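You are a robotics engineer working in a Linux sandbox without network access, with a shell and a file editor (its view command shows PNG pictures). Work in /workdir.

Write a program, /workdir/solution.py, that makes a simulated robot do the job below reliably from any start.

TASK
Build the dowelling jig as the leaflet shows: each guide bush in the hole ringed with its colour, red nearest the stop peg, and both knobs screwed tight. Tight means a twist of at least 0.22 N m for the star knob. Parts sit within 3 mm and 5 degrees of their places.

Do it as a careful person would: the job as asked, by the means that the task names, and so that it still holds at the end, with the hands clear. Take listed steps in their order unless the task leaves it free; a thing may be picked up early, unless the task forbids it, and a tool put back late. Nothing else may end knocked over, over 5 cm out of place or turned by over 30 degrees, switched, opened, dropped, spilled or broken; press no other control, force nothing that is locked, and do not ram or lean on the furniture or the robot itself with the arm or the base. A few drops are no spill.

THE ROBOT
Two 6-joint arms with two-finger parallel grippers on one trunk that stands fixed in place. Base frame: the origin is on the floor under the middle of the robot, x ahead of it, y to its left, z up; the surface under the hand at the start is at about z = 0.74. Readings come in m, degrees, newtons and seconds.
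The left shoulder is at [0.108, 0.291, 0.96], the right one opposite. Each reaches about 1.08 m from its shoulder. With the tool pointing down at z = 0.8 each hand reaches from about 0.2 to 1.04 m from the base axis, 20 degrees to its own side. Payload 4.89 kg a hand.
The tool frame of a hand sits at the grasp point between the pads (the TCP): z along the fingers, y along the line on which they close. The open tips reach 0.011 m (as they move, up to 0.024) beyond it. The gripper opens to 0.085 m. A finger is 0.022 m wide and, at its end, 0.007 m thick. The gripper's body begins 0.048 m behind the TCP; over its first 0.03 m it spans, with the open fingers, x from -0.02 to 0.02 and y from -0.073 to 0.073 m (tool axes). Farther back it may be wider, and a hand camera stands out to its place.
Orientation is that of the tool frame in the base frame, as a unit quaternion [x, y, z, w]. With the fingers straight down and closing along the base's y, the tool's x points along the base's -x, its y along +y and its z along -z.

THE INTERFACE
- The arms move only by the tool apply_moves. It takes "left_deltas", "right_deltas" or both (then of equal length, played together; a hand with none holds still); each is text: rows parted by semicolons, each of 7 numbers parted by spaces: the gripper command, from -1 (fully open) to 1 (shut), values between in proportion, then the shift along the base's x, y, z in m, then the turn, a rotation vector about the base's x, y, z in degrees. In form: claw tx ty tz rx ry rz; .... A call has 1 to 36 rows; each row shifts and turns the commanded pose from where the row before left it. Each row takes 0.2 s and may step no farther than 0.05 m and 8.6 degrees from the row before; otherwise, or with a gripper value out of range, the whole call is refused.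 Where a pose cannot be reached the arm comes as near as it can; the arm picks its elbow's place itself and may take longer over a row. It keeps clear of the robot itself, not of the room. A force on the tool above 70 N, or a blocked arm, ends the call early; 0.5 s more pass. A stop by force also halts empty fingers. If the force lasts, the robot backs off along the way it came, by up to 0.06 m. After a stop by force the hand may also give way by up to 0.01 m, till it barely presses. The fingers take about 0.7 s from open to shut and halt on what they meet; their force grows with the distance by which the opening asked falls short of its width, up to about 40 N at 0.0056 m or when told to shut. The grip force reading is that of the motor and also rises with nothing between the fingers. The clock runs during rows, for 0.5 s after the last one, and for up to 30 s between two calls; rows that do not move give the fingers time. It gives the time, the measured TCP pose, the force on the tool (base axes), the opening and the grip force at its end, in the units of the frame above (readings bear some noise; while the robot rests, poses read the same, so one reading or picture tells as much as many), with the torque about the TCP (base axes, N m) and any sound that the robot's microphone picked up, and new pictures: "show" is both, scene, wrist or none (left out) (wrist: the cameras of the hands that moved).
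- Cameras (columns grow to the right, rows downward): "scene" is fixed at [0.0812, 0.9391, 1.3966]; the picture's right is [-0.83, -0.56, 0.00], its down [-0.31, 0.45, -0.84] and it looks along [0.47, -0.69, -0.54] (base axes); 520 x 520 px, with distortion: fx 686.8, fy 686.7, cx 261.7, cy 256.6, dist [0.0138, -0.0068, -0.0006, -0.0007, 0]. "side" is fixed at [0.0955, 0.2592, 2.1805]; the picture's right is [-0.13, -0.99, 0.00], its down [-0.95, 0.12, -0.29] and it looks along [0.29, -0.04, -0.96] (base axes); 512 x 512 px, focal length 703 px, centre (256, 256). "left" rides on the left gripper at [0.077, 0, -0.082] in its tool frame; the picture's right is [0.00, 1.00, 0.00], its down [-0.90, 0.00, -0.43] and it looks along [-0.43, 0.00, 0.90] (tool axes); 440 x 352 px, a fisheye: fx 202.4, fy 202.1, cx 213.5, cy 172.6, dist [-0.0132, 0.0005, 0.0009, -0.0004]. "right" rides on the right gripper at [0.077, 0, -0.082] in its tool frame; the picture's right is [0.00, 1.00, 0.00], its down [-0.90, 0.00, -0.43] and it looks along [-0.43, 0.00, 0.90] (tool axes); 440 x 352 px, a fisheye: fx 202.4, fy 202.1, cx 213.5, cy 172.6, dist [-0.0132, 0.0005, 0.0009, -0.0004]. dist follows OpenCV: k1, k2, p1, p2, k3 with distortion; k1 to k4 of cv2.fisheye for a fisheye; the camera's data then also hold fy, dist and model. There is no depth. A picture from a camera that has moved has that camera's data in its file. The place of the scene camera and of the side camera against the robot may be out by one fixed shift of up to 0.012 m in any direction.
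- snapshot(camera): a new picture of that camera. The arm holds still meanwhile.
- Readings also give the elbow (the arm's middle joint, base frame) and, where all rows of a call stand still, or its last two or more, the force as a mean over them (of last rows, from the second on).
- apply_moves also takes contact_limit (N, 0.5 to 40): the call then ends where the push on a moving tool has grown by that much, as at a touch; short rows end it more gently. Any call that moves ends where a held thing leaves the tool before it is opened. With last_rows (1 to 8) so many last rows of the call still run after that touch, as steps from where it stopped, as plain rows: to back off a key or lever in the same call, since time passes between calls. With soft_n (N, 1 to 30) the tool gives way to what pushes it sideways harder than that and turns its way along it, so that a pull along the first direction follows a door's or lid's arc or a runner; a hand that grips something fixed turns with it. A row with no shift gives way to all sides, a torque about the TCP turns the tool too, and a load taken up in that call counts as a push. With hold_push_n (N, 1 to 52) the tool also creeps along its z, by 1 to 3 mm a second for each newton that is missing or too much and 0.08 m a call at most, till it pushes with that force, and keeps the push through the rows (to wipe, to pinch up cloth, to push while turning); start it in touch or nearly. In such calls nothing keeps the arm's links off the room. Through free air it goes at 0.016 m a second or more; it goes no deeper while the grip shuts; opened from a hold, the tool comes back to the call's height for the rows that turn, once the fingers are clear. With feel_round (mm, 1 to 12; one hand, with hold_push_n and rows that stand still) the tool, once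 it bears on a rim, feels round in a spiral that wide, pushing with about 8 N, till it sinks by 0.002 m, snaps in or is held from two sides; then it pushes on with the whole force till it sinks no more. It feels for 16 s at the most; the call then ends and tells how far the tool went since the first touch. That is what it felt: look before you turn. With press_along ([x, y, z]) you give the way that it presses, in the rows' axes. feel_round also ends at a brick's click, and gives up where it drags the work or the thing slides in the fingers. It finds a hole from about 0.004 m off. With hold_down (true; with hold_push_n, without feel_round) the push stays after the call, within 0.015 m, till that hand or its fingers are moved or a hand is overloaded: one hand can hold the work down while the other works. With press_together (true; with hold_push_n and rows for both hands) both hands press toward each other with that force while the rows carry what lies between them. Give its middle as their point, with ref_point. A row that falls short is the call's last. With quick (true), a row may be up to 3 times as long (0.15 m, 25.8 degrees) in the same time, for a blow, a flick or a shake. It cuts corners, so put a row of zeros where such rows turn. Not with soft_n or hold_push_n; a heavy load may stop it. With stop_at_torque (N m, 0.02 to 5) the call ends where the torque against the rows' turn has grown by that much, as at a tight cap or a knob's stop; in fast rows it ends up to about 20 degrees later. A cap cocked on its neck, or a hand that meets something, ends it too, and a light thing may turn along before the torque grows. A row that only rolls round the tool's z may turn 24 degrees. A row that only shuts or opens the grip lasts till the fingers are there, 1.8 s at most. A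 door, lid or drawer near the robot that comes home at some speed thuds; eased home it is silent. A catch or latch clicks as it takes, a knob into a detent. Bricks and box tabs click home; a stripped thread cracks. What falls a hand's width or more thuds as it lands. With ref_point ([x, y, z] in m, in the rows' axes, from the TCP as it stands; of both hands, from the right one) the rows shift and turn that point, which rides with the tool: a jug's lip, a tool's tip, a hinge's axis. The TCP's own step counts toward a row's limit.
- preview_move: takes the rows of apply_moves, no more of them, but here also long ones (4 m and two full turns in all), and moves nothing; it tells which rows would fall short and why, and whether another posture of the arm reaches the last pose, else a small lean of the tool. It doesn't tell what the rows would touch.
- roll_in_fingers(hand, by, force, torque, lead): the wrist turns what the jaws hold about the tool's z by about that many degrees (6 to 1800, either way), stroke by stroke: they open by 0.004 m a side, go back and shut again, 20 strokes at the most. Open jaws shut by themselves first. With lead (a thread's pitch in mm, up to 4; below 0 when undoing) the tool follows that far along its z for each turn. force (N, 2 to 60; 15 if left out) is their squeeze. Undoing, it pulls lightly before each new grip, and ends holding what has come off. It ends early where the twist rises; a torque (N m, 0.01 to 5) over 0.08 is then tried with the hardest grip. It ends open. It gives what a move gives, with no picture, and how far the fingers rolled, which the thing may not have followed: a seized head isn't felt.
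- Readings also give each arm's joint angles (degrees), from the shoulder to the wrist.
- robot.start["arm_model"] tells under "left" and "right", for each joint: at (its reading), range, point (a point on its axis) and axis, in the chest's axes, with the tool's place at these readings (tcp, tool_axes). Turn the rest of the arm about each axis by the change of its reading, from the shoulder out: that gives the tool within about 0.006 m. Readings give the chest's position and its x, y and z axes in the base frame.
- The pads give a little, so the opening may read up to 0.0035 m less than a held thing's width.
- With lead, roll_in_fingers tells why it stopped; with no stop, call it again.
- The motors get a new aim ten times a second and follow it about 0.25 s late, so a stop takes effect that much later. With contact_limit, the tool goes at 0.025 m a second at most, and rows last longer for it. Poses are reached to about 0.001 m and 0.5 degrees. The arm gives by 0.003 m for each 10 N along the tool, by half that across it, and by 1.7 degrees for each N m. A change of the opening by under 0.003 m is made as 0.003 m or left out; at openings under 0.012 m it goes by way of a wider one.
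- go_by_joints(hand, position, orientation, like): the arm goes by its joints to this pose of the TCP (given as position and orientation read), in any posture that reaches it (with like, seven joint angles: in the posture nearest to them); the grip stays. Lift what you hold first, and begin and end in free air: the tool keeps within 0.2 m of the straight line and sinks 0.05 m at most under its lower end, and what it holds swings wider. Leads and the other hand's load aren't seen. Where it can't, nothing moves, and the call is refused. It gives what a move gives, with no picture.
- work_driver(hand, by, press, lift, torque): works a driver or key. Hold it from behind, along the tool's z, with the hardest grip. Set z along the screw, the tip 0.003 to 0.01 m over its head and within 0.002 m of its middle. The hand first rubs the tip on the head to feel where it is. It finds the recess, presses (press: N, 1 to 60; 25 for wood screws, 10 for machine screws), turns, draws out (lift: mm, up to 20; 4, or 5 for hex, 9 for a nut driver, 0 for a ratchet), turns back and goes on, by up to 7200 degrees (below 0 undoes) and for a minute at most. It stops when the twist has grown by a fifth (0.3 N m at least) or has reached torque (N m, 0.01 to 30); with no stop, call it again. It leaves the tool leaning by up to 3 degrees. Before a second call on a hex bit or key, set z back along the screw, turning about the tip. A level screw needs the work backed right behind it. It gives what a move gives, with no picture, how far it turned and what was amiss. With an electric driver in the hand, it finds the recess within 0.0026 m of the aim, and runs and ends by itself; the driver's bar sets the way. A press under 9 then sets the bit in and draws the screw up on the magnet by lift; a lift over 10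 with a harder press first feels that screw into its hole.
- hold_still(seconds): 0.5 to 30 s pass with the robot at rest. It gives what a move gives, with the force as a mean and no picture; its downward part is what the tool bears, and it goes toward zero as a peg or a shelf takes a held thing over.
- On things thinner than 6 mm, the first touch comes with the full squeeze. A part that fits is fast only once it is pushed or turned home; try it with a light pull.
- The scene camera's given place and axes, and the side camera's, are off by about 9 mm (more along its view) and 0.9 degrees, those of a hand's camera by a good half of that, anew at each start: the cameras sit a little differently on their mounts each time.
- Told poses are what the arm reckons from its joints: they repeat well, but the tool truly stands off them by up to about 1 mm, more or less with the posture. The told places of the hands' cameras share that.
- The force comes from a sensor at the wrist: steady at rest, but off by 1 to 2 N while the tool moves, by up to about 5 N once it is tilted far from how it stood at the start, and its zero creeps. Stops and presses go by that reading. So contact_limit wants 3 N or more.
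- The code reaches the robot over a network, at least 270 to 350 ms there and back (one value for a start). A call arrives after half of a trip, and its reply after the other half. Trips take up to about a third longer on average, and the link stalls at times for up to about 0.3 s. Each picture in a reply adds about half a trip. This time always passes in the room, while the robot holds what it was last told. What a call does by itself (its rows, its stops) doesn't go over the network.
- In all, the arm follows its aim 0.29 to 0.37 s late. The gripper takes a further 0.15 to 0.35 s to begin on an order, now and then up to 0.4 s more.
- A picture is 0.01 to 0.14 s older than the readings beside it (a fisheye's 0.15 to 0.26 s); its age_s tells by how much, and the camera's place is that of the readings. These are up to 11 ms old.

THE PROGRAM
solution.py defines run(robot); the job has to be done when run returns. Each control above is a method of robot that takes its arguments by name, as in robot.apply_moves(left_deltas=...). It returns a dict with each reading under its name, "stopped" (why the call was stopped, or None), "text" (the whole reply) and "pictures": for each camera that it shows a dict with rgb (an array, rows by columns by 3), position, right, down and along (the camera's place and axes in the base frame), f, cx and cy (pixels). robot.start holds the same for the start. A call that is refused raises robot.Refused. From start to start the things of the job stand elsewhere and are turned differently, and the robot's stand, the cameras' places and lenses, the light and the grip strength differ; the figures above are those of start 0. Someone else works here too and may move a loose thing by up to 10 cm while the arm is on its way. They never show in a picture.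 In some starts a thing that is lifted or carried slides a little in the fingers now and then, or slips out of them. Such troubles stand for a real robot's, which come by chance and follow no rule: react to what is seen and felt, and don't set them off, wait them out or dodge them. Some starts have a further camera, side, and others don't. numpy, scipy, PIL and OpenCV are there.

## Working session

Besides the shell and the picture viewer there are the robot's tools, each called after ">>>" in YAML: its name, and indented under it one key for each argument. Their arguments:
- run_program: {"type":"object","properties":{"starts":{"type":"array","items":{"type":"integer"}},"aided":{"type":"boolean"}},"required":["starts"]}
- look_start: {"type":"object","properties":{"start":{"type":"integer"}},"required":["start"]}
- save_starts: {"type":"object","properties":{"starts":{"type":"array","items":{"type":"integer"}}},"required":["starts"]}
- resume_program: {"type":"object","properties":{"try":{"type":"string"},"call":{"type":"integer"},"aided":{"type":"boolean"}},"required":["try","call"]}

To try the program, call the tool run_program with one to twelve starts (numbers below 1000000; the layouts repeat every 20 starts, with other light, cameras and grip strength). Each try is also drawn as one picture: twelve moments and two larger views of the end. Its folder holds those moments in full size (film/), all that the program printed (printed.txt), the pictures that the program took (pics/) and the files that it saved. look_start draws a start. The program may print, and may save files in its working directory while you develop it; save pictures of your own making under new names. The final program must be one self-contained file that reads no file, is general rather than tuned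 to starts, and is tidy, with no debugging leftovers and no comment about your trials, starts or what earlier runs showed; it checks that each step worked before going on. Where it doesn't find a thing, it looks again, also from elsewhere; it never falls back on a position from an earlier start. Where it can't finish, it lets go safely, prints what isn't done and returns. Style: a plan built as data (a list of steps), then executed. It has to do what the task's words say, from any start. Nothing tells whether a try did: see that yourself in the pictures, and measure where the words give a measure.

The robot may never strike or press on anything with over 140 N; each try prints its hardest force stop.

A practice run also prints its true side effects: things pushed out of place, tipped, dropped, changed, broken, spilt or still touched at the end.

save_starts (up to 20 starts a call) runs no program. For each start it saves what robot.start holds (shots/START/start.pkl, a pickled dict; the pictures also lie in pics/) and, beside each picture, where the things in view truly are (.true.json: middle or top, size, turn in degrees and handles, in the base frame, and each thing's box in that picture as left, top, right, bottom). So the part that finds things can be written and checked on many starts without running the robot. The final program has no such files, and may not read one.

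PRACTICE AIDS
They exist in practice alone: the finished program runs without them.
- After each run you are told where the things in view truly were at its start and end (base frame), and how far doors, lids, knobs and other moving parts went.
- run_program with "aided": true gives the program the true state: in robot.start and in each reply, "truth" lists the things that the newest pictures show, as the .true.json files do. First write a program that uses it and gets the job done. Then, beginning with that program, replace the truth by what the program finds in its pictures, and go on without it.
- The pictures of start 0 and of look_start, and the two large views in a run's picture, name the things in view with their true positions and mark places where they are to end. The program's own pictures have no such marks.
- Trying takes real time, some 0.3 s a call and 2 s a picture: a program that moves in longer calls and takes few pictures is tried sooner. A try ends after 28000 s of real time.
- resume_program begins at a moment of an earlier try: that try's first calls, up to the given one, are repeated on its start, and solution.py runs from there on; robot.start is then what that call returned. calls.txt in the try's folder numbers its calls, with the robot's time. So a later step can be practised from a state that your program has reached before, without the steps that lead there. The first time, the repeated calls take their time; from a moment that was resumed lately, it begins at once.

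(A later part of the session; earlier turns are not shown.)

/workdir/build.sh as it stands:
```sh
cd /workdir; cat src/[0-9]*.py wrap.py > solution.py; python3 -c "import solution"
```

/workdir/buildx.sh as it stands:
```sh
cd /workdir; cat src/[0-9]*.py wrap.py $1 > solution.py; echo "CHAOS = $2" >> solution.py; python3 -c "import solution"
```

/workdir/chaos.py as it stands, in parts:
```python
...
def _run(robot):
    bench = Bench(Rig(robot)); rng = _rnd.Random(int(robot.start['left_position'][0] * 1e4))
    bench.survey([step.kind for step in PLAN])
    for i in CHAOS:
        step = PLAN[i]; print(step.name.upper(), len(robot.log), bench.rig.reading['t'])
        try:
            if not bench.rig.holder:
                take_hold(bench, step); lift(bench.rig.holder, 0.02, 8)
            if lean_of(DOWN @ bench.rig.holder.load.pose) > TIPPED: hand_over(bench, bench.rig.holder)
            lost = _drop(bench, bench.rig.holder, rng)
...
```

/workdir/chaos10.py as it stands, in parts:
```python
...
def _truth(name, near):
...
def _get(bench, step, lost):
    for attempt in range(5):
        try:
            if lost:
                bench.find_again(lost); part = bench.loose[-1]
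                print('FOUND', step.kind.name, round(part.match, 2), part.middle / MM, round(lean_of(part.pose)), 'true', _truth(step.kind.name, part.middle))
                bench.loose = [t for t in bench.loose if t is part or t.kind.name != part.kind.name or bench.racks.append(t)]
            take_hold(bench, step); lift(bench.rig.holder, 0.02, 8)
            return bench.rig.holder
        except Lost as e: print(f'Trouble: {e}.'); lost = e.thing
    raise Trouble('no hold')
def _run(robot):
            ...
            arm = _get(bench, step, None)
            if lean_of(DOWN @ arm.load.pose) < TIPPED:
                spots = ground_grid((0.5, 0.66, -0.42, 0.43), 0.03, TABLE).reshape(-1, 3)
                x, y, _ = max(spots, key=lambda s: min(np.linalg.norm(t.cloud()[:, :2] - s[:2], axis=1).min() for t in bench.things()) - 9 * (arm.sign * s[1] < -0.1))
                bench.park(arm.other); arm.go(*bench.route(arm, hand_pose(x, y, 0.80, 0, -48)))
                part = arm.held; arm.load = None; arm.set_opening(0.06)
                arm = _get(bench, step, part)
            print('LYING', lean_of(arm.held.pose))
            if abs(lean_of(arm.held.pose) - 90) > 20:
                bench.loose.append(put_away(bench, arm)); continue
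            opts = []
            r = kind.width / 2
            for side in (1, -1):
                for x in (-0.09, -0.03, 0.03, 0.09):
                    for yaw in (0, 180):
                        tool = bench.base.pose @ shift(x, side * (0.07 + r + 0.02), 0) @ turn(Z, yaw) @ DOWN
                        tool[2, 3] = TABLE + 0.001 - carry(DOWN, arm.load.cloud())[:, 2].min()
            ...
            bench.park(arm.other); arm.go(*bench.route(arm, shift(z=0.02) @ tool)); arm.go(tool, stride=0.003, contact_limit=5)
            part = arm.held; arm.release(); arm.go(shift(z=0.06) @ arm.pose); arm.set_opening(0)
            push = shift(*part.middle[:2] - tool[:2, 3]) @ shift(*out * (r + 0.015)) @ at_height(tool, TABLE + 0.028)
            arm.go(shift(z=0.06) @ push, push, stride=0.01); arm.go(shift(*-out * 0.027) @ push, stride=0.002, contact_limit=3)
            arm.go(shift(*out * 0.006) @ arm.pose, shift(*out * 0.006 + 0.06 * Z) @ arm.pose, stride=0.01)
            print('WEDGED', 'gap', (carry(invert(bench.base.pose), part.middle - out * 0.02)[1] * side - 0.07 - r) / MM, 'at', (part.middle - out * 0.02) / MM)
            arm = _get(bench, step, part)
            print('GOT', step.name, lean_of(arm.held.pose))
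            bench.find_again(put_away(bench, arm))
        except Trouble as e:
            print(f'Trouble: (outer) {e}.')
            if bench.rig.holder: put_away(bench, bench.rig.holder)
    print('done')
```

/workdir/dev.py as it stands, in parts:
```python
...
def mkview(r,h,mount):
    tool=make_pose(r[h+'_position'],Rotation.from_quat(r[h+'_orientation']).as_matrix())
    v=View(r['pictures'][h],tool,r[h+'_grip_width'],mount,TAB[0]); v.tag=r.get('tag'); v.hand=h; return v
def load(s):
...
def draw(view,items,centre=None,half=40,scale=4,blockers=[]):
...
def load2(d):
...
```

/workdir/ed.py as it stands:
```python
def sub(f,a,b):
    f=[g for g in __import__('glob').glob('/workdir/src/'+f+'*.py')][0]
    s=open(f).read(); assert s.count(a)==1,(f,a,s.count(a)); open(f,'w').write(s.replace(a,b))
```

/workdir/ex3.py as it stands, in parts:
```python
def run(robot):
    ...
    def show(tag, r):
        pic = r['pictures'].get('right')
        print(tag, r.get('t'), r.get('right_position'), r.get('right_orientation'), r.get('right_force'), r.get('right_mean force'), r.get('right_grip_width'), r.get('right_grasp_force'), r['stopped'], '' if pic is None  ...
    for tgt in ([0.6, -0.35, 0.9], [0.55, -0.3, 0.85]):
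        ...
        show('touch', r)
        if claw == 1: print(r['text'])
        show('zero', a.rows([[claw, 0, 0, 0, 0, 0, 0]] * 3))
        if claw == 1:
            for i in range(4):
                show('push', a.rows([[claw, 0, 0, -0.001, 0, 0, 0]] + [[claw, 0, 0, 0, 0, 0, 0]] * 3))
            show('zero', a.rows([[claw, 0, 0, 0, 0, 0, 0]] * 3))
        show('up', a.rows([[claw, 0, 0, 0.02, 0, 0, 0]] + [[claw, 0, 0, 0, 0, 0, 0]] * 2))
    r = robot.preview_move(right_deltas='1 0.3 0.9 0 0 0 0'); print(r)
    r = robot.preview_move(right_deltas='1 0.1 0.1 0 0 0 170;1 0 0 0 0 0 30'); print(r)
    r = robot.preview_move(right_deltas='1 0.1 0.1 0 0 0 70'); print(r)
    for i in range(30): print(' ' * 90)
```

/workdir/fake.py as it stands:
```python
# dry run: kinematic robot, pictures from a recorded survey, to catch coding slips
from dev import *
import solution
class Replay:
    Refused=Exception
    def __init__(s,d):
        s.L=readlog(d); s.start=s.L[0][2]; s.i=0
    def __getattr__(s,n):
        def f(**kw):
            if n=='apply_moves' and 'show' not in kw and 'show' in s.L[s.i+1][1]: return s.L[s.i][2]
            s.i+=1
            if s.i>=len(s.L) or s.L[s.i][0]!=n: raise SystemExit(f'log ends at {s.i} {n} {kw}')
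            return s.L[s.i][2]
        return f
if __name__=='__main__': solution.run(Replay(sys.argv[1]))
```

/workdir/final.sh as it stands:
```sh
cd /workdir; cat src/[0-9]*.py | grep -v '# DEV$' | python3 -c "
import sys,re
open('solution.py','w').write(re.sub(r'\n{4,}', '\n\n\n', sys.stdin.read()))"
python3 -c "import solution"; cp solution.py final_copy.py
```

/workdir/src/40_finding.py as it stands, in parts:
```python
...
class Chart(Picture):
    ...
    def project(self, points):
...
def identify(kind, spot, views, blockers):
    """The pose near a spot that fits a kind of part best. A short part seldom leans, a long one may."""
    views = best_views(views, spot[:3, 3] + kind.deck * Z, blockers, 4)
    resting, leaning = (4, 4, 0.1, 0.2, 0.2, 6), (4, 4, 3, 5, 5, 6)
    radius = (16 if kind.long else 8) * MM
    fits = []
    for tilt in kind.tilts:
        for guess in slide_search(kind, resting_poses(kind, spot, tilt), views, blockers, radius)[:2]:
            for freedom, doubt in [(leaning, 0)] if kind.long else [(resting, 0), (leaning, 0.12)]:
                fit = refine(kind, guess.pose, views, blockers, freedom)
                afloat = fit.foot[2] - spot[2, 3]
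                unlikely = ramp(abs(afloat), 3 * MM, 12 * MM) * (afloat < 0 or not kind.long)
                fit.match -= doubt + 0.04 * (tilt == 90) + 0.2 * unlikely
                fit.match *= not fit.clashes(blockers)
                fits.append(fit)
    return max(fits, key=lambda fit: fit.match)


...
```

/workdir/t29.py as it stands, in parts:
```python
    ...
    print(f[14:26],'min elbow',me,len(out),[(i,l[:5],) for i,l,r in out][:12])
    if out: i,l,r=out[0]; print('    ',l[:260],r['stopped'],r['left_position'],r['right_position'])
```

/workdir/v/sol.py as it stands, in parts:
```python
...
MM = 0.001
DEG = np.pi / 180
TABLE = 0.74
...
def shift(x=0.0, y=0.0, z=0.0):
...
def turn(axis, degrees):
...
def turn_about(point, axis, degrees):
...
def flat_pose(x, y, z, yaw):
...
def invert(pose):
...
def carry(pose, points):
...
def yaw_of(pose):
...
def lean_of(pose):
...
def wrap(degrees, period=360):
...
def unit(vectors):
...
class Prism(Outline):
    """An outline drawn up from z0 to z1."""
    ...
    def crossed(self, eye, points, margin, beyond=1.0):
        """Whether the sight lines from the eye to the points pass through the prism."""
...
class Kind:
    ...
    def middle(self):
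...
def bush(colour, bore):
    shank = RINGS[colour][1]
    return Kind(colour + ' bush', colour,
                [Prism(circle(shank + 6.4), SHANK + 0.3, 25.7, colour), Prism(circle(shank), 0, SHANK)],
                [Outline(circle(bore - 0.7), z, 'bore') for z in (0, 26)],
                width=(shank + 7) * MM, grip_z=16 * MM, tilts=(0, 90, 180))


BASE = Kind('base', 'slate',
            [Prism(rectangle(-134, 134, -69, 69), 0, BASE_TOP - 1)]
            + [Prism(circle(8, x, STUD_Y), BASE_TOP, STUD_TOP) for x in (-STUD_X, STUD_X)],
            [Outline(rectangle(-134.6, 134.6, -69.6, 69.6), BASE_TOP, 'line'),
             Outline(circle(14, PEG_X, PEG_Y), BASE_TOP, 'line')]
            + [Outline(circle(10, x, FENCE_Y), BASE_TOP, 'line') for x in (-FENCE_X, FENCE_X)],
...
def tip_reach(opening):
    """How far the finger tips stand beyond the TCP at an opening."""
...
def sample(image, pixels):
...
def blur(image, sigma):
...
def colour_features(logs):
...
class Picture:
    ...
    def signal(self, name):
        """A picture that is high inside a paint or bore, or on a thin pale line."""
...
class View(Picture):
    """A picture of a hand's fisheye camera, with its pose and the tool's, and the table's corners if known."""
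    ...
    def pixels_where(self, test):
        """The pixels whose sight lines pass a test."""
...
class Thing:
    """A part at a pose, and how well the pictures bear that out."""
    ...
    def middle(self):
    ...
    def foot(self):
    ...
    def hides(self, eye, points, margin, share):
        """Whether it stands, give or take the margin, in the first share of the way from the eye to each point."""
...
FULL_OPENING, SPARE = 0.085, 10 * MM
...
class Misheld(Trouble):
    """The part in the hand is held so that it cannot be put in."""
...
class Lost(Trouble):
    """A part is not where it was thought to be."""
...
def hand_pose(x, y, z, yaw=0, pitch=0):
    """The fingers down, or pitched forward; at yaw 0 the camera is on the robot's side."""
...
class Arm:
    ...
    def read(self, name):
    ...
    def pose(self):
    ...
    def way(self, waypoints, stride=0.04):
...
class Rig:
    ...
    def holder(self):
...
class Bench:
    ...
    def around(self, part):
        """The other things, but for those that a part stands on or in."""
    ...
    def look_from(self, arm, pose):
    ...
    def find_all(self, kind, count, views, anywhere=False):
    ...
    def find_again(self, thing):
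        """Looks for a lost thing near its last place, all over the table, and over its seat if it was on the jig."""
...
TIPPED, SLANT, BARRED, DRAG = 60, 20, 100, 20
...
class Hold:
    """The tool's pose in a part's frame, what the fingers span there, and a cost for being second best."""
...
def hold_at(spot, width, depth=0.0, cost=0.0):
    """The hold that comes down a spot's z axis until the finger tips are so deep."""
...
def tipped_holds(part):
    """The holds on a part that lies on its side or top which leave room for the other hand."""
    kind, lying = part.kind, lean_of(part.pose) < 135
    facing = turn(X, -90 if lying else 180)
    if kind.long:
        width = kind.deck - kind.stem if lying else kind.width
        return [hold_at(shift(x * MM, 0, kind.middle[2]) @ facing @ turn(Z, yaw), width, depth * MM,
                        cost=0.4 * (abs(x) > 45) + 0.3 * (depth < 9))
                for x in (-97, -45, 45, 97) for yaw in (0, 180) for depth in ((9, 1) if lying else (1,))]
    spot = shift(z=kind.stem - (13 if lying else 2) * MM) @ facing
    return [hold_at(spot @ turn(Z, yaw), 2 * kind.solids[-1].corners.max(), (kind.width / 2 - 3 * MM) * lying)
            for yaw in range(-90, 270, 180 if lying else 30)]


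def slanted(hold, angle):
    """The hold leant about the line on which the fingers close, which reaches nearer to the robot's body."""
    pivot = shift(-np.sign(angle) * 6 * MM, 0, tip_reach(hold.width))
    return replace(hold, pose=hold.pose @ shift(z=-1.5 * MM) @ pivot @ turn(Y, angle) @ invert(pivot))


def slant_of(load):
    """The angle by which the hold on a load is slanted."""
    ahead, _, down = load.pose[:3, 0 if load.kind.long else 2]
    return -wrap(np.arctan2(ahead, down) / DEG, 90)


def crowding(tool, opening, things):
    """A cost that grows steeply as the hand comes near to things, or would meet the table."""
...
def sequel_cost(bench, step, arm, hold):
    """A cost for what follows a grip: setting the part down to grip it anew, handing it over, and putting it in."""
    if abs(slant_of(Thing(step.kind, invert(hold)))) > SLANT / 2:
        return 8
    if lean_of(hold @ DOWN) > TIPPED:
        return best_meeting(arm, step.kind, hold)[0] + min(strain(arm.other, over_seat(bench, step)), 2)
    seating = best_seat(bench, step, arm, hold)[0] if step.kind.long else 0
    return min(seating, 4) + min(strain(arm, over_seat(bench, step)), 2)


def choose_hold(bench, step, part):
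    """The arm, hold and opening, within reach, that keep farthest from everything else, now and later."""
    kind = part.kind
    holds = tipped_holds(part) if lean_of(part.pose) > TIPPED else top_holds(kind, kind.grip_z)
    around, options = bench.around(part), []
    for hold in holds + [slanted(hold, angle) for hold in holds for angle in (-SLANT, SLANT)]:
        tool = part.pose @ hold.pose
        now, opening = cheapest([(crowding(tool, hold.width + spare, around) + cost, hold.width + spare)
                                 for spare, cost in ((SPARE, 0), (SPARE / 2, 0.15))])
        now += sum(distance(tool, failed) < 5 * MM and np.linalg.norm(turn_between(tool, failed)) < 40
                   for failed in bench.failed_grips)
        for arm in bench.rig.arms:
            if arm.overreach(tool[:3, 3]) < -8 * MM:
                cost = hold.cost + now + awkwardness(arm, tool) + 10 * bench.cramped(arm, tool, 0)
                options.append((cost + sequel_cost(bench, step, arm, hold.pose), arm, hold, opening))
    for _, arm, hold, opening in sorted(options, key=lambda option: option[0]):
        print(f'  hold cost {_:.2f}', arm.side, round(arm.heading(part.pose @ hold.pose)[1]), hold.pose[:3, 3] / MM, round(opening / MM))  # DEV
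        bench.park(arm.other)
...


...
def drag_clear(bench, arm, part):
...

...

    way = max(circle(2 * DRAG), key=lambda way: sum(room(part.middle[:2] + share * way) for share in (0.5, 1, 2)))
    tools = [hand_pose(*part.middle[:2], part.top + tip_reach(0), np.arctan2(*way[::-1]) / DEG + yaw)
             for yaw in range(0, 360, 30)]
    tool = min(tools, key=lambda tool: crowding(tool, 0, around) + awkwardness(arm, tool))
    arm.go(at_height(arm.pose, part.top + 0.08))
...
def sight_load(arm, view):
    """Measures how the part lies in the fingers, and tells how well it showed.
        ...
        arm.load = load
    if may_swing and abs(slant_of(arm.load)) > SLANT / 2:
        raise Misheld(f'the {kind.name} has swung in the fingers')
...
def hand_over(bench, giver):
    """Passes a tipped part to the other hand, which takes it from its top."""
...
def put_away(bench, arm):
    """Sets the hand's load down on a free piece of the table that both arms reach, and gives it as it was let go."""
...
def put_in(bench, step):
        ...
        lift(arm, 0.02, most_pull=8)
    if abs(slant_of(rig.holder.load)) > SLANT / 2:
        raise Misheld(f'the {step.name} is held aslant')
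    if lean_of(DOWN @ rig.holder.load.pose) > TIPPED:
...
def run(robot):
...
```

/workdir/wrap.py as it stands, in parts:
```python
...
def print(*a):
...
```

```bash
cd /workdir && grep -h '^FOUND\|^PUT' runs/*/out.txt | grep bush | sed 's/.*true//' | grep -o '), *[0-9]*)' | sort | uniq -c; grep -h '^FOUND\|^PUT' runs/*/out.txt | grep -v bush | sed -E 's/^(FOUND|PUT) ([a-z ]*).*true.*\), *([0-9]*)\).*/\2 \3/' | sort | uniq -c
python3 - <<'E'
from ed import sub
sub('10','grip_z=16 * MM, tilts=(0, 90, 180))','grip_z=16 * MM, tilts=(0, 77, 180))')
sub('40','0.04 * (tilt == 90)','0.04 * (60 < tilt < 135)')
sub('70','''    return [hold_at(spot @ turn(Z, yaw), 2 * kind.solids[-1].corners.max(), (kind.width / 2 - 3 * MM) * lying)
            for yaw in range(-90, 270, 180 if lying else 30)]
''','''    depth = ((part.pose @ spot)[2, 3] - part.foot[2] - 3.5 * MM) * lying
    return [hold_at(spot @ turn(Z, yaw), 2 * kind.solids[-1].corners.max(), depth)
            for yaw in range(-90, 270, 180 if lying else 30)]


def end_holds(part):
    """The holds across the ends of a short part that lies on its side."""
    length = part.kind.deck
    spot = flat_pose(*carry(part.pose, length / 2 * Z)[:2], part.foot[2] + 3 * MM, yaw_of(part.pose))
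    return [hold_at(invert(part.pose) @ spot @ shift(x=x * MM) @ turn(Z, yaw), length + 2 * MM, cost=0.02 * abs(x))
            for x in (-5, 0, 5) for yaw in (0, 180)]
''')
sub('70','''    return replace(hold, pose=hold.pose @ shift(z=-1.5 * MM) @ pivot @ turn(Y, angle) @ invert(pivot))


def slant_of(load):
    """The angle by which the hold on a load is slanted."""
    ahead, _, down = load.pose[:3, 0 if load.kind.long else 2]
    return -wrap(np.arctan2(ahead, down) / DEG, 90)
''','''    return Hold(hold.pose @ shift(z=-1.5 * MM) @ turn_about(pivot, Y, angle), hold.width, hold.cost + 0.5)


def by_ends(load):
    return not load.kind.long and abs(load.pose[1, 2]) > 0.7


def slant_of(load):
    """The angle by which the hold on a load is slanted."""
    ahead, _, down = load.pose[:3, 0 if load.kind.long or by_ends(load) else 2]
    return -wrap(np.arctan2(ahead, down) / DEG, 90)


def makeshift(load):
    """Whether the hold on a load only serves to move it to open ground."""
    return by_ends(load) or abs(slant_of(load)) > SLANT / 2
''')
sub('70','''    pivot = shift(-np.sign(angle) * 6 * MM, 0, tip_reach(hold.width))
''','''    pivot = np.array([-np.sign(angle) * 6 * MM, 0, tip_reach(hold.width)])
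''')
sub('70','''    if abs(slant_of(Thing(step.kind, invert(hold)))) > SLANT / 2:
''','''    if makeshift(Thing(step.kind, invert(hold))):
''')
sub('70','''    if may_swing and abs(slant_of(arm.load)) > SLANT / 2:''','''    if may_swing and makeshift(arm.load):''')
sub('80','''    if abs(slant_of(rig.holder.load)) > SLANT / 2:
        raise Misheld(f'the {step.name} is held aslant')''','''    if makeshift(rig.holder.load):
        raise Misheld(f'the {step.name} has to be moved to open ground first')''')
sub('70','''    around, options = bench.around(part), []
''','''    around, options = bench.around(part), []
    hemmed_in = all(crowding(part.pose @ hold.pose, hold.width + SPARE / 2, around) > 0.9 for hold in holds)
    if hemmed_in and TIPPED < lean_of(part.pose) < 135 and not kind.long:
        holds = end_holds(part)
''')
sub('70','''    tools = [hand_pose(*part.middle[:2], part.top + tip_reach(0), np.arctan2(*way[::-1]) / DEG + yaw)
             for yaw in range(0, 360, 30)]
''','''    spot, bearing = part.middle[:2] + 3 * MM * unit(way), np.arctan2(way[1], way[0]) / DEG
    tools = [hand_pose(*spot, part.top + tip_reach(0), bearing + yaw) for yaw in (0, 180)]
''')
s=open('chaos10.py').read()
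s=s.replace("            return bench.rig.holder\n","            if makeshift(bench.rig.holder.load): print('MAKESHIFT'); raise Lost(put_away(bench, bench.rig.holder), 'was moved')\n            return bench.rig.holder\n")
s=s.replace("            bench.find_again(put_away(bench, arm))\n","""            hand_over(bench, arm); arm = bench.rig.holder
            sight_load(arm, bench.look_from(arm, hand_pose(0.5, arm.sign * 0.2, 0.94))); print('HELD tilt', _truth(kind.name, arm.pose[:3, 3]))
            bench.find_again(put_away(bench, arm))
""").replace("- 90) > 20","- 90) > 25")
open('chaos10.py','w').write(s)
E
bash buildx.sh chaos10.py "[0,2,5,6,7]"
```

```text
     14 ), 0)
      6 ), 180)
     18 ), 77)
      1 ), 90)
      2 fence  0
      1 fence  4
      1 fence  90
      2 guide bar  0
      9 spacer  0
     12 spacer  90
     11 star knob  0
      1 star knob  180
      1 star knob  48
      1 star knob  50
      3 stop peg  0
     10 stop peg  90
      8 washer  0
      1 washer  180
```

>>> run_program:
  starts: [14,108]
  aided: true

```text
start 14: the program ran to its end; ended at 461 s after 84 calls; force stops 0; side effects: none; picture: runs/030_start14/film.png
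truly, at the start (base frame, m): black jig base middle [0.495, 0.01, 0.787], turned -90.0 degrees; stop peg middle [0.382, -0.101, 0.758], turned 85.0 degrees; cherry fence middle [0.284, 0.006, 0.759], turned 99.0 degrees; red guide bush middle [0.625, 0.114, 0.753], turned 154.0 degrees; yellow guide bush middle [0.708, 0.158, 0.753], turned -57.0 degrees; blue guide bush middle [0.518, 0.311, 0.753], turned -137.0 degrees; maple guide bar middle [0.459, 0.435, 0.749], turned 87.0 degrees; walnut spacer middle [0.622, 0.028, 0.757], turned 11.0 degrees; wide washer middle [0.37, -0.223, 0.763], turned -90.0 degrees; walnut spacer middle [0.462, -0.177, 0.757], turned 107.0 degrees; wide washer middle [0.37, -0.287, 0.763], turned -90.0 degrees; star knob middle [0.535, -0.263, 0.751], turned 106.0 degrees; star knob middle [0.436, -0.238, 0.751], turned -43.0 degrees; dowelling jig leaflet middle [0.807, -0.106, 0.873], turned -86.0 degrees
truly, at the end (base frame, m): black jig base middle [0.494, 0.01, 0.787], turned -90.0 degrees; stop peg middle [0.601, -0.074, 0.75], turned 135.0 degrees; cherry fence middle [0.284, 0.006, 0.759], turned 99.0 degrees; red guide bush middle [0.625, 0.114, 0.753], turned 154.0 degrees; yellow guide bush middle [0.708, 0.158, 0.753], turned -57.0 degrees; blue guide bush middle [0.518, 0.311, 0.753], turned -137.0 degrees; maple guide bar middle [0.459, 0.435, 0.749], turned 87.0 degrees; walnut spacer middle [0.622, 0.028, 0.757], turned 11.0 degrees; wide washer middle [0.37, -0.223, 0.763], turned -90.0 degrees; walnut spacer middle [0.462, -0.177, 0.757], turned 107.0 degrees; wide washer middle [0.37, -0.287, 0.763], turned -90.0 degrees; star knob middle [0.535, -0.263, 0.751], turned 106.0 degrees; star knob middle [0.436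, -0.238, 0.751], turned -43.0 degrees; dowelling jig leaflet middle [0.807, -0.106, 0.873], turned -86.0 degrees
Trouble: (outer) a move was stopped: stopped in row 12 (right hand): the held thing left the tool; the commanded pose is now the measured one. |  count else 'none', **deltas, **options)['stopped']
           ~~~~~~~~~^^^^^^^^^^^^^^^^^^^^^^^^^^^^^^^^^^^^^^^^^^^^^^^^^^^^^^^^^^^^^^^^^^^^^^^^^^^^
  File "solution.py", line 996, in call
    raise Lost(dropped, 'slipped out of the fingers')
<run_path>.Lost: the stop peg slipped out of the fingers

start 108: the program ran to its end; ended at 3205 s after 623 calls; force stops 0; side effects: none; picture: runs/030_start108/film.png
truly, at the start (base frame, m): black jig base middle [0.609, 0.102, 0.787], turned -14.0 degrees; stop peg middle [0.715, 0.229, 0.758], turned 178.0 degrees; cherry fence middle [0.365, 0.105, 0.759], turned -84.0 degrees; red guide bush middle [0.675, -0.048, 0.753], turned 52.0 degrees; yellow guide bush middle [0.581, 0.335, 0.753], turned 145.0 degrees; blue guide bush middle [0.517, 0.374, 0.753], turned 48.0 degrees; maple guide bar middle [0.698, 0.452, 0.749], turned 70.0 degrees; walnut spacer middle [0.549, -0.107, 0.757], turned -32.0 degrees; wide washer middle [0.47, -0.173, 0.763], turned -90.0 degrees; walnut spacer middle [0.634, -0.135, 0.757], turned 93.0 degrees; wide washer middle [0.47, -0.237, 0.763], turned -90.0 degrees; star knob middle [0.434, -0.106, 0.751], turned -23.0 degrees; star knob middle [0.48, -0.356, 0.751], turned -94.0 degrees
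truly, at the end (base frame, m): black jig base middle [0.61, 0.105, 0.787], turned -13.0 degrees; stop peg middle [0.51, -0.002, 0.758], turned -101.0 degrees; cherry fence middle [0.365, 0.105, 0.759], turned -84.0 degrees; red guide bush middle [0.772, -0.041, 0.749], turned -83.0 degrees; yellow guide bush middle [0.45, 0.03, 0.753], turned -125.0 degrees; blue guide bush middle [0.601, 0.21, 0.753], turned 146.0 degrees; maple guide bar middle [0.698, 0.452, 0.749], turned 70.0 degrees; walnut spacer middle [0.602, 0.015, 0.754], turned 76.0 degrees; wide washer middle [0.47, -0.173, 0.763], turned -90.0 degrees; walnut spacer middle [0.634, -0.135, 0.757], turned 93.0 degrees; wide washer middle [0.47, -0.237, 0.763], turned -90.0 degrees; star knob middle [0.434, -0.106, 0.751], turned -23.0 degrees; star knob middle [0.48, -0.356, 0.751], turned -94.0 degrees; dowelling jig leaflet middle [0.906, -0.008, 0.873], turned -86.0 degrees
Trouble: the stop peg was moved. | Trouble: the spacer is not where it was. | Trouble: the spacer is not where it was. | Trouble: the spacer is not where it was. | Trouble: the spacer is not where it was. | Trouble: the spacer is not where it was. | Trouble: (outer) no hold. | Trouble: the red bush was moved. | Trouble: (outer) the red bush slipped out of the fingers. | Trouble: the yellow bush was moved. | Trouble: the blue bush was moved. | done
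```

```bash
cd /workdir && for s in 14 108; do sed -n '/^STOP PEG/,$p' runs/030_start$s/out.txt | grep -v '^  again\|^spacer \[\|^stop peg \[\|bush \[\|File\|\^\^\|^    ' | sed 's/array(//g' | cut -c1-135; echo; done
```

```text
STOP PEG 10 33.6
  hold cost 0.04 right -20 [ 0.    0.   43.06] 30
  seen 0.99 [0.17 0.15] 0
  seen 0.97 [-0.15  0.26] 0
  at [-0.4  -0.09  0.36] None
  grip 0.0198 43.7
FOUND stop peg 0.92 [ 633.49 -420.75  750.  ] 90 true ([ 641., -420.,  750.]), 90)
  hold cost 0.47 right 13 [ 0.   17.61  1.  ] 22
  seen 0.98 [-0.15  0.25] 90
  seen 0.97 [0.38 0.1 ] 90
  at [-0.57  0.18 -0.1 ] None
  grip 0.0115 44.0
LYING 90.22814737769801
WEDGED gap 0.459350816475532 at [ 575.62 -105.15  751.13]
FOUND stop peg 0.9 [ 573.41 -105.01  750.  ] 90 true ([574., -97., 750.]), 90)
  hold cost 8.61 right 157 [ 5.   15.85 17.75] 48
  seen 0.85 [0.04 0.31] 90
  seen 0.84 [ 0.11 -0.04] 90
  at [-0.1   0.2   0.55] None
  grip 0.0358 43.6
MAKESHIFT
Trouble: (outer) a move was stopped: stopped in row 12 (right hand): the held thing left the tool; the commanded pose is now the measur
  DROP None [622.94 -25.21 770.13] 0.0
Traceback (most recent call last):
<run_path>.Trouble: a move was stopped: stopped in row 12 (right hand): the held thing left the tool; the commanded pose is now the mea

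During handling of the above exception, another exception occurred:

Traceback (most recent call last):
<run_path>.Lost: the stop peg slipped out of the fingers


STOP PEG 10 34.1
  hold cost 0.05 left -69 [ 0.    0.   43.06] 30
  seen 0.99 [0.2  0.14] 0
  seen 0.97 [ 0.32 -0.25] 0
  at [-0.57  0.47  0.06] None
  grip 0.02 23.3
FOUND stop peg 0.88 [541.92 -26.96 750.  ] 90 true ([550., -26., 750.]), 90)
  hold cost 0.14 right 153 [ 0.   17.61  1.  ] 22
  seen 0.95 [-0.08 -0.61] 90
  seen 0.91 [0.11 0.22] 90
  at [0.18 0.24 0.11] None
  grip 0.0115 22.5
LYING 89.88548005416098
WEDGED gap 0.0013882269959217958 at [642.1   11.33 751.78]
FOUND stop peg 0.83 [642.02  13.16 750.  ] 90 true ([635.,  14., 750.]), 90)
  hold cost 8.65 right 48 [-5.   15.85 17.75] 48
  seen 0.85 [-1.26 -1.02] 90
  seen 0.83 [ 0.04 -0.07] 90
  at [-0.46 -0.32 -0.25] None
  grip 0.036 22.6
MAKESHIFT
Trouble: the stop peg was moved.
FOUND stop peg 0.89 [577.61   5.49 750.  ] 90 true ([570.,   5., 750.]), 90)
  hold cost 0.13 right -33 [ 0.   17.61  1.  ] 22
  seen 0.93 [-0.6  -0.14] 90
  seen 0.93 [-0.29 -0.17] 90
  at [-0.27 -0.32  0.01] None
  grip 0.0115 23.1
GOT stop peg 90.0
  load 0.42 [-0.02  0.03 -2.72] [-0.    0.01  0.58] 0.0115
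  meet [-1.01 -0.23 -0.35] [ 0.07  0.14 -0.12] None [9.5, 14.0, 0.0, 127.2, 150.7, 45.6, -76.4] [14.8, 15.2, 0.0, 122.7, 151.7, 47.1, 2
  grip 0.0195 22.8
  load 0.86 [-0.07  0.26  1.7 ] [-0.03 -0.06 -0.  ] 0.0195
HELD tilt ([499., 200., 915.]), 1)
FIRST SPACER 150 817.7
  hold cost 0.05 left -3 [ 0.   0.  45.6] 40
  seen 0.56 [0.19 0.29] 0
  seen 0.49 [0.19 0.42] 0
  at [-0.1  -0.56 -0.1 ] None
  grip 0.0291 22.8
FOUND spacer 0.56 [582.15 422.92 755.  ] 90 true ([582., 423., 755.]), 90)
  hold cost 0.55 left -13 [ 0.  12.1  1. ] 40
  seen 0.49 [0.1  0.14] 90
  seen 0.46 [0.18 0.18] 90
  at [ 0.04  0.35 -0.4 ] None
  grip 0.0291 22.7
LYING 90.22901585969156
WEDGED gap -0.2134812967913985 at [602.06  16.59 756.44]
FOUND spacer 0.49 [601.47  16.35 755.  ] 90 true ([602.,  15., 754.]), 90)
  hold cost 8.19 left -74 [ 5. 11. 17.] 46
  seen 0.82 [ 0.31 -0.21] 90
  seen 0.10 [-0.1   0.08] 90
Trouble: the spacer is not where it was.
FOUND spacer 0.62 [601.7   17.59 760.4 ] 89 true ([602.,  15., 754.]), 90)
  hold cost 8.23 left -74 [ 5.   10.75 17.16] 46
  seen 0.60 [0.78 1.23] 89
  seen 0.12 [-0.92  1.93] 89
Trouble: the spacer is not where it was.
FOUND spacer 0.59 [601.41  17.81 760.63] 89 true ([602.,  15., 754.]), 90)
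  hold cost 8.22 left -75 [ 5.01 10.75 17.16] 46
  seen 0.56 [0.73 1.06] 89
  seen 0.04 [0.23 1.46] 89
Trouble: the spacer is not where it was.
FOUND spacer 0.61 [601.47  17.67 760.36] 89 true ([602.,  15., 754.]), 90)
  hold cost 8.23 left -74 [ 5.01 10.72 17.18] 46
  seen 0.48 [0.61 0.82] 89
  seen 0.13 [-0.95  1.97] 89
Trouble: the spacer is not where it was.
FOUND spacer 0.57 [601.09  18.08 761.99] 89 true ([602.,  15., 754.]), 90)
  hold cost 8.23 left -74 [ 5.02 10.63 17.23] 46
  seen 0.47 [1.62 1.69] 89
  seen 0.04 [-0.63  1.5 ] 89
Trouble: the spacer is not where it was.
Trouble: (outer) no hold.
RED BUSH 311 1768.9
  hold cost 0.02 left 1 [ 0.    0.   40.11] 29
  seen 0.88 [0.87 0.56] 0
  seen 0.87 [ 0.14 -0.14] 0
  at [-0.18 -0.63 -0.09] None
  grip 0.0189 23.0
FOUND red bush 0.62 [597.28 422.59 750.35] 77 true ([590., 422., 749.]), 77)
  hold cost 0.17 left -9 [ 0.   21.54  1.  ] 22
  seen 0.63 [ 0.76 -0.25] 77
  seen 0.66 [-1.82  0.35] 77
  at [-0.46 -0.4   0.16] None
  grip 0.012 22.7
LYING 77.34975257694484
WEDGED gap -0.5623789602112097 at [694.9   -1.01 750.31]
FOUND red bush 0.52 [691.62   3.17 750.35] 77 true ([685.,   3., 748.]), 77)
  hold cost 9.56 right 67 [-13.47  19.53  17.51] 33
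  seen 0.52 [0.13 0.82] 77
  seen 0.44 [-0.36  0.59] 77
  at [-0.44 -0.06 -0.17] None
  grip 0.0264 22.5
MAKESHIFT
Trouble: the red bush was moved.
FOUND red bush 0.53 [666.94 -17.35 750.35] 77 true ([660., -17., 748.]), 77)
  hold cost 0.50 right -33 [ 0.   21.54  1.  ] 22
  seen 0.60 [ 0.21 -0.27] 77
  seen 0.68 [-0.24  0.15] 77
  at [-0.75 -0.    0.54] None
  grip 0.0115 23.0
GOT red bush 76.65109152088766
  DROP stopped in row 5 (right hand): the held thing left the tool; the commanded pose is now the measured one [664.06 -17.47 922.83] 0
Trouble: (outer) the red bush slipped out of the fingers.
YELLOW BUSH 394 2132.2
  hold cost 0.01 left 85 [ 0.    0.   39.97] 32
  seen 0.97 [-0.46 -0.25] 0
  seen 0.95 [-0.12  0.32] 0
  at [ 0.22 -0.05 -0.23] None
  grip 0.0216 23.0
FOUND yellow bush 0.62 [592.81 421.98 751.81] 77 true ([586., 422., 750.]), 77)
  hold cost 0.16 left -11 [ 0.   20.13  1.  ] 25
  seen 0.55 [-0.55  0.25] 77
  seen 0.64 [ 0.17 -0.27] 77
  at [-0.23 -0.23 -1.03] None
  grip 0.0147 22.6
LYING 77.2498512831055
WEDGED gap 0.7015243520307295 at [694.63  -3.8  751.96]
FOUND yellow bush 0.59 [690.25   1.53 751.81] 77 true ([684.,   2., 750.]), 77)
  hold cost 9.06 right 62 [-13.47  18.11  17.18] 38
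  seen 0.55 [-0.33  1.44] 77
  seen 0.51 [0.17 0.78] 77
  at [-0.14  0.56  0.28] None
  grip 0.0269 23.0
MAKESHIFT
Trouble: the yellow bush was moved.
FOUND yellow bush 0.52 [666.88 -17.34 751.81] 77 true ([660., -17., 750.]), 77)
  hold cost 0.80 right -28 [ 0.   20.13  1.  ] 25
  seen 0.61 [-0.07  0.44] 77
  seen 0.62 [ 0.18 -0.45] 77
  at [-0.6   0.08  0.19] None
  grip 0.0147 23.0
GOT yellow bush 77.3783669789153
  load 0.65 [-0.05  0.09 -0.46] [-0.    0.04  1.41] 0.0147
  meet [-0.39 -0.14  0.17] [ 0.03  0.05 -0.06] None [9.7, 13.7, 0.0, 127.0, 150.4, 45.3, -76.2] [14.6, 15.3, 0.0, 122.1, 149.6, 46.5, 1
  grip 0.0216 22.2
  load 0.81 [-0.04  0.34 -0.45] [ 0.02 -0.01  0.  ] 0.0216
HELD tilt ([501., 201., 913.]), 2)
BLUE BUSH 517 2716.4
  hold cost 0.00 left 3 [ 0.    0.   39.83] 35
  seen 0.91 [-0.18  0.  ] 0
  seen 0.91 [0.04 0.2 ] 0
  at [ 0.09 -0.57  0.03] None
  grip 0.0243 22.7
FOUND blue bush 0.58 [529.74 421.36 753.27] 77 true ([522., 421., 752.]), 77)
  hold cost 0.15 left -19 [ 0.   18.66  1.  ] 28
  seen 0.61 [-1.32  0.12] 77
  seen 0.69 [0.42 0.09] 77
  at [-0.15  0.17 -0.3 ] None
  grip 0.0176 22.6
LYING 77.25984721225231
WEDGED gap -0.29987021573634265 at [693.95  -4.14 753.55]
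FOUND blue bush 0.52 [690.24   2.11 753.27] 77 true ([683.,   2., 751.]), 77)
  hold cost 9.41 right 67 [-13.47  16.68  16.85] 33
  seen 0.58 [-1.49  0.72] 77
  seen 0.46 [0.4  1.64] 77
  at [-0.28 -0.02 -0.41] None
  grip 0.0272 23.1
MAKESHIFT
Trouble: the blue bush was moved.
FOUND blue bush 0.51 [696.19 -47.29 753.27] 77 true ([690., -47., 751.]), 77)
  hold cost 0.10 right -28 [ 0.   18.66  1.  ] 28
  seen 0.64 [-0.11 -0.08] 77
  seen 0.70 [-0.57  0.69] 77
  at [-0.53  0.73 -0.52] None
  grip 0.0176 22.7
GOT blue bush 77.34868250614788
  load 0.70 [-0.02  0.07 -1.63] [-0.    0.01  0.58] 0.0176
  meet [-0.57 -0.42  0.25] [ 0.09  0.06 -0.09] None [9.7, 13.7, 0.0, 126.6, 149.8, 45.7, -76.5] [14.9, 15.3, 0.0, 122.2, 150.9, 46.8, 1
  grip 0.0243 22.9
  load 0.79 [ 0.    0.37 -0.89] [ 0.01 -0.    0.  ] 0.0243
HELD tilt ([500., 201., 913.]), 2)
done
```

```bash
cd /workdir && python3 - <<'E'
from dev import *
V,T,M,L=load2('030_start14')
for i in range(len(L)-6,len(L)):
    n,k,r=L[i]
    if 'right_position' in r: print(i,n,r['t'],r['right_position'],r['right_grip_width'],r['right_force'],r['right_grasp_force'],r['stopped'], len(k.get('right_deltas','').split(';')))
print(L[-3][1])
V,T,M,L=load2('030_start108')
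P=np.array([0.6015,0.016,0.755]); ims=[]
for i in range(200,262):
    r=L[i][2]
    if 'left' in r['pictures'] and r['left_position'][2]<0.86 and r['left_grasp_force']<10 and np.linalg.norm(r['left_position'][:2]-P[:2])<0.03:
        v=mkview(r,'left',M['left']); im=draw(v,[],P,half=60,scale=3.2); cv2.putText(im,f'{i}',(10,20),0,0.6,(0,255,255),2); ims.append(im)
cv2.imwrite('v/m.png',np.hstack(ims[:4]))
E
```

```text
79 apply_moves 443.3 [0.5785, -0.0977, 0.7653] 0.048 [1.8, -0.1, 0.3] 0.0 None 7
80 apply_moves 445.6 [0.5789, -0.0976, 0.7655] 0.0358 [1.6, -0.2, -0.2] 43.6 None 5
81 apply_moves 447.6 [0.5787, -0.0976, 0.7851] 0.0358 [1.3, 0.1, -0.5] 43.8 None 5
82 apply_moves 453.3 [0.6143, -0.072, 0.9406] 0.0221 [0.6, -0.3, -0.7] 1.9 stopped in row 12 (right hand): the held thing left the tool; the commanded pose is now the measured one 20
83 apply_moves 458.7 [0.6302, -0.0302, 0.7854] 0.0 [1.5, -0.3, 0.3] 33.3 None 9
84 apply_moves 461.2 [0.6302, -0.0302, 0.7854] 0.0461 [1.8, -0.3, 0.3] 0.1 None 5
{'show': 'none', 'right_deltas': '1.00000 0.00000 0.00000 0.03873 0.00000 0.00000 -0.00000; 1.00000 0.00000 0.00000 0.03872 0.00000 0.00000 0.00000; 1.00000 0.00000 0.00000 0.03873 0.00000 0.00000 0.00000; 1.00000 0.00000 0.00000 0.03873 0.00000 0.00000 0.00000; 1.00000 0.00466 0.00342 0.00000 0.00511 -0.04154 -8.15049; 1.00000 0.00466 0.00342 0.00000 0.00661 -0.03858 -8.15051; 1.00000 0.00466 0.00342 0.00000 0.00810 -0.03562 -8.15052; 1.00000 0.00466 0.00342 0.00000 0.00959 -0.03266 -8.15053; 1.00000 0.00466 0.00342 0.00000 0.01108 -0.02970 -8.15054; 1.00000 0.00466 0.00342 0.00000 0.01257 -0.02674 -8.15055; 1.00000 0.00466 0.00342 0.00000 0.01406 -0.02378 -8.15055; 1.00000 0.00466 0.00342 0.00000 0.01555 -0.02082 -8.15056; 1.00000 0.00466 0.00342 0.00000 0.01704 -0.01786 -8.15056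; 1.00000 0.00466 0.00342 0.00000 0.01853 -0.01490 -8.15056; 1.00000 0.00466 0.00342 0.00000 0.02002 -0.01194 -8.15057; 1.00000 0.00000 0.00000 -0.03868 0.00000 0.00000 0.00000; 1.00000 0.00000 0.00000 -0.03868 0.00000 0.00000 0.00000; 1.00000 0.00000 0.00000 -0.03868 0.00000 0.00000 0.00000; 1.00000 0.00000 0.00000 -0.03868 0.00000 0.00000 0.00000; 1.00000 0.00000 0.00000 0.00000 0.00000 0.00000 0.00000'}
```

View /workdir/v/m.png

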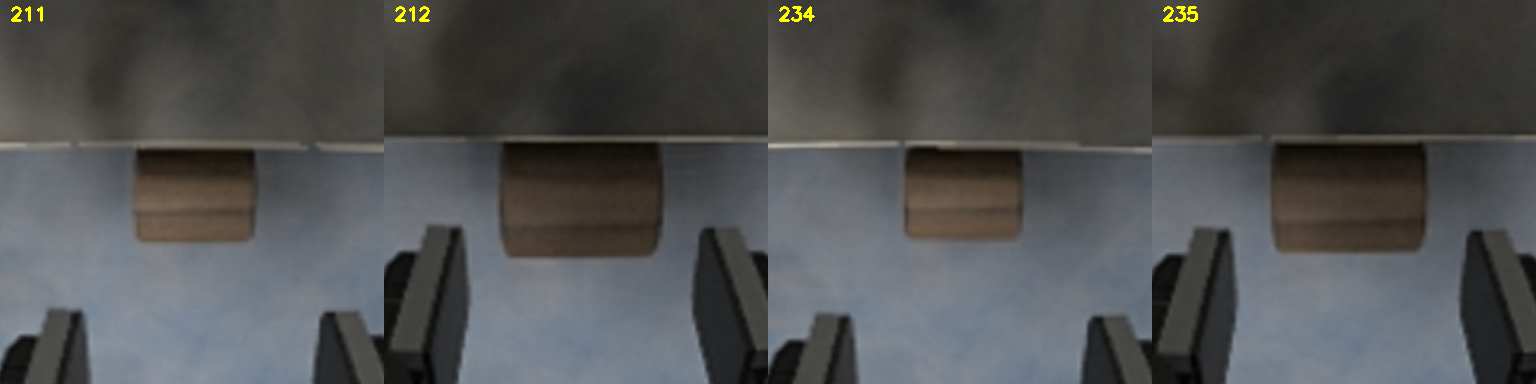

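```bash
cd /workdir && python3 - <<'E'
from dev import *
V,T,M,L=load2('030_start108')
P=np.array([0.6015,0.016,0.765]); ims=[]
for i in (211,212):
    v=mkview(L[i][2],'left',M['left'])
    px=v.project(P[None]); print(i,colour_features(sample(v.logs,px)[0]), 'ref', np.exp(np.log(blur(v.rgb,0.6)+4)-v.logs)[0,0], sample(v.rgb,px))
    ims.append(np.vstack([v.rgb[...,::-1],np.dstack([v.signal('brown')*255]*3),np.dstack([v.clear*255]*3)]))
cv2.imwrite('v/m.png',np.hstack(ims).astype(np.uint8))
E
```

```text
211 (np.float32(0.4398098), np.float32(0.011259198), np.float32(-0.20653391)) ref [104.93 110.35 117.08] [[102.44  87.    72.56]]
212 (np.float32(0.29305595), np.float32(-0.010377884), np.float32(-0.29454365)) ref [81.62 81.58 78.25] [[66.8  56.62 46.62]]
```

View /workdir/v/m.png

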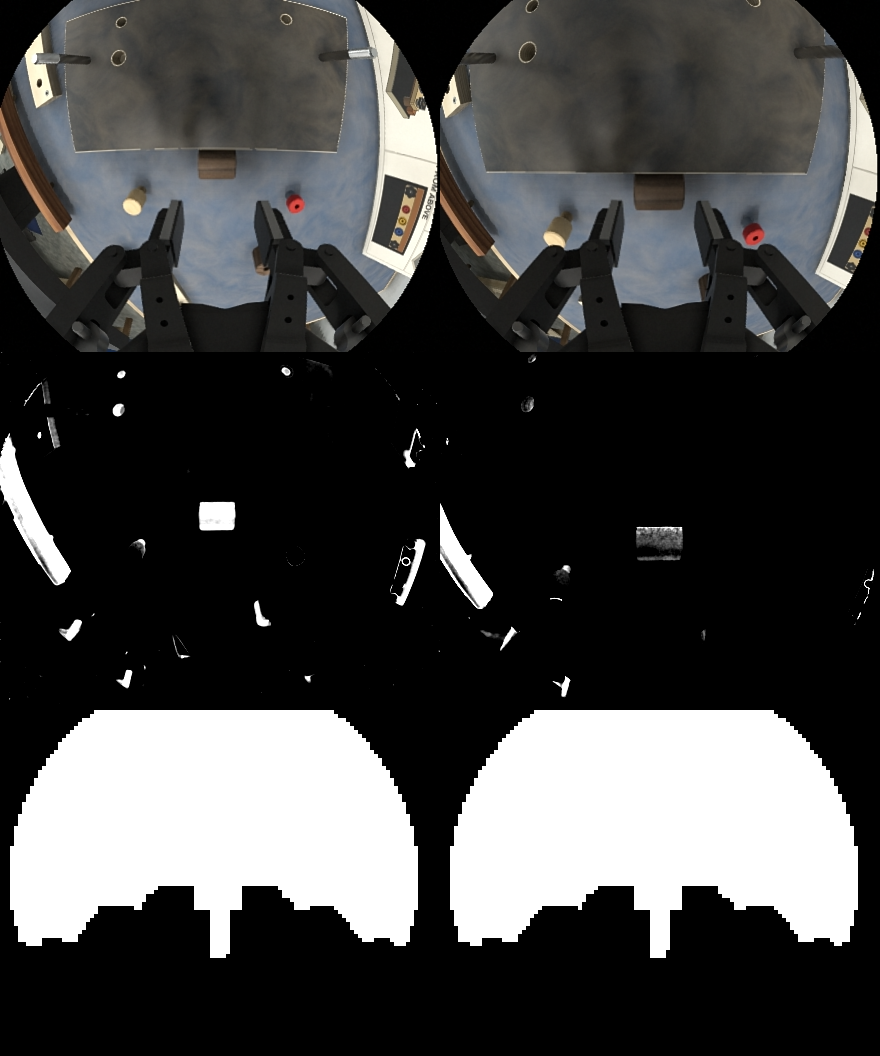

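```bash
cd /workdir && cat > t36.py <<'E'
from fake import *
import re,io,contextlib
S=solution
for d in sys.argv[2:]:
    f=io.StringIO()
    with contextlib.redirect_stdout(f):
        try: S.run(Replay(d))
        except SystemExit as e: print('EXIT',str(e)[:60])
    open(f'v/rep_{sys.argv[1]}_{d}.txt','w').write(f.getvalue())
E
python3 - <<'E'
from ed import sub
sub('20','''    """A picture of a hand's fisheye camera, with its pose and the tool's, and the table's corners if known."""

    def __init__(self, picture, tool, opening, mount, table):''','''    """A picture of a hand's fisheye camera, with its pose and the tool's, and the table and base if they are known."""

    def __init__(self, picture, tool, opening, mount, table, base=None):''')
sub('20','''        self.tool, self.opening, self.held = tool, opening, []''','''        self.tool, self.opening, self.base, self.held = tool, opening, base, []''')
sub('20','''        def make():
            logs, area = np.log(blur(self.rgb, 0.6) + 4), self.clear > 0
            if self.table is not None:
                top = Prism(self.table, TABLE / MM - 1, TABLE / MM)
                over_table = area & self.pixels_where(lambda rays: top.crossed(self.eye, self.eye + rays, 0))
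''','''        def meets_table(rays):
            crossing = Prism(self.table, TABLE / MM - 1, TABLE / MM).crossed(self.eye, self.eye + rays, 0)
            return crossing & ~self.base.hides(self.eye, self.eye + rays, 0, 1) if self.base else crossing

        def make():
            logs, area = np.log(blur(self.rgb, 0.6) + 4), self.clear > 0
            if self.table is not None:
                over_table = area & self.pixels_where(meets_table)
''')
sub('50','''        view = View(self.rig.reading['pictures'][self.side], self.pose, self.opening, self.mount, self.rig.table)
''','''        rig = self.rig
        view = View(rig.reading['pictures'][self.side], self.pose, self.opening, self.mount, rig.table, rig.base)
''')
sub('50','''    """The robot, its latest readings, and the corners of the table before it."""''','''    """The robot, its latest readings, and what its cameras take their bearings from: the table and the base on it."""''')
sub('50','''self.robot, self.reading, self.table = robot, robot.start, None''','''self.robot, self.reading, self.table, self.base = robot, robot.start, None, None''')
sub('60','''        self.base, = self.find_all(BASE, 1, views)
''','''        self.base = self.rig.base = self.find_all(BASE, 1, views)[0]
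''')
sub('50','''            if arm.load and arm.opening < min(arm.load_width, arm.load.kind.width) - 5 * MM:
''','''            gone = f'({arm.side} hand): the held thing left' in self.reading['text']
            if arm.load and (gone or arm.opening < min(arm.load_width, arm.load.kind.width) - 5 * MM):
''')
sub('70','''        if seen.match < part.kind.least_match * (0.6 if np.linalg.norm(seen.middle - part.middle) < 2 * MM else 1):
''','''        if seen.match < part.kind.least_match * (0.6 if np.linalg.norm(seen.middle - part.middle) < 2 * MM else 1):
            bench.failed_grips.append(part.pose @ hold.pose)
''')
E
bash build.sh; (python3 t36.py new 028_start200 028_start204 & python3 t36.py new 028_start207 028_start209; wait)
cat > t37.py <<'E'
import re,sys,numpy as np
for d in sys.argv[1:]:
    a,b=open(f'runs/{d}/out.txt').read(),open(f'v/rep_new_{d}.txt').read()
    print(d,b.strip().split('\n')[-1][:80])
    for key in ('seen','load','jig','placed'):
        x,y=([float(m) for m in re.findall(rf'^  {key} ([\d.]+)',t,re.M)] for t in (a,b))
        n=min(len(x),len(y)); dd=np.array(y[:n])-x[:n]
        print('  ',key,len(x),len(y),'mean',round(np.mean(x[:n]),3),round(np.mean(y[:n]),3),'min',min(x[:n]),min(y[:n]),'diff',np.round(np.percentile(dd,(0,10,90,100)),2))
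E
python3 t37.py 028_start200 028_start204 028_start207 028_start209
```

```text
028_start200 The jig is built.
   seen 24 24 mean 0.707 0.706 min 0.37 0.37 diff [-0.01 -0.01  0.01  0.01]
   load 25 25 mean 0.685 0.684 min 0.47 0.47 diff [-0.03 -0.01  0.01  0.02]
   jig 36 36 mean 0.542 0.542 min 0.35 0.35 diff [-0.01  0.    0.    0.01]
   placed 12 12 mean 0.606 0.604 min 0.45 0.45 diff [-0.01 -0.01  0.    0.01]
028_start204 yellow bush [(0.94, array([693.55,  46.51, 760.  ]), 0), (0.26, array([ 528.02, 
   seen 26 14 mean 0.784 0.784 min 0.02 0.02 diff [0.   0.   0.   0.01]
   load 24 12 mean 0.75 0.752 min 0.61 0.62 diff [-0.01 -0.01  0.01  0.03]
   jig 36 18 mean 0.679 0.676 min 0.56 0.56 diff [-0.01 -0.01  0.    0.  ]
   placed 12 6 mean 0.715 0.702 min 0.55 0.55 diff [-0.04 -0.03 -0.01  0.  ]
028_start207 The jig is built.
   seen 24 24 mean 0.772 0.772 min 0.55 0.55 diff [-0.01  0.    0.    0.01]
   load 24 24 mean 0.675 0.675 min 0.47 0.47 diff [-0.03 -0.01  0.01  0.07]
   jig 36 36 mean 0.552 0.551 min 0.24 0.24 diff [-0.01 -0.01  0.    0.01]
   placed 12 12 mean 0.63 0.628 min 0.44 0.44 diff [-0.01 -0.01  0.    0.  ]
028_start209 The jig is built.
   seen 26 26 mean 0.754 0.76 min 0.21 0.21 diff [-0.01  0.    0.01  0.12]
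   load 26 26 mean 0.679 0.678 min 0.46 0.46 diff [-0.01 -0.01  0.    0.01]
   jig 36 36 mean 0.662 0.662 min 0.53 0.53 diff [-0.01  0.    0.    0.01]
   placed 12 12 mean 0.678 0.678 min 0.49 0.49 diff [-0.01  0.    0.    0.01]
```

```bash
cd /workdir && bash final.sh && python3 lint.py; bash build.sh
```

```text
lines 1778 False long: []
unused def run
undefined []
```

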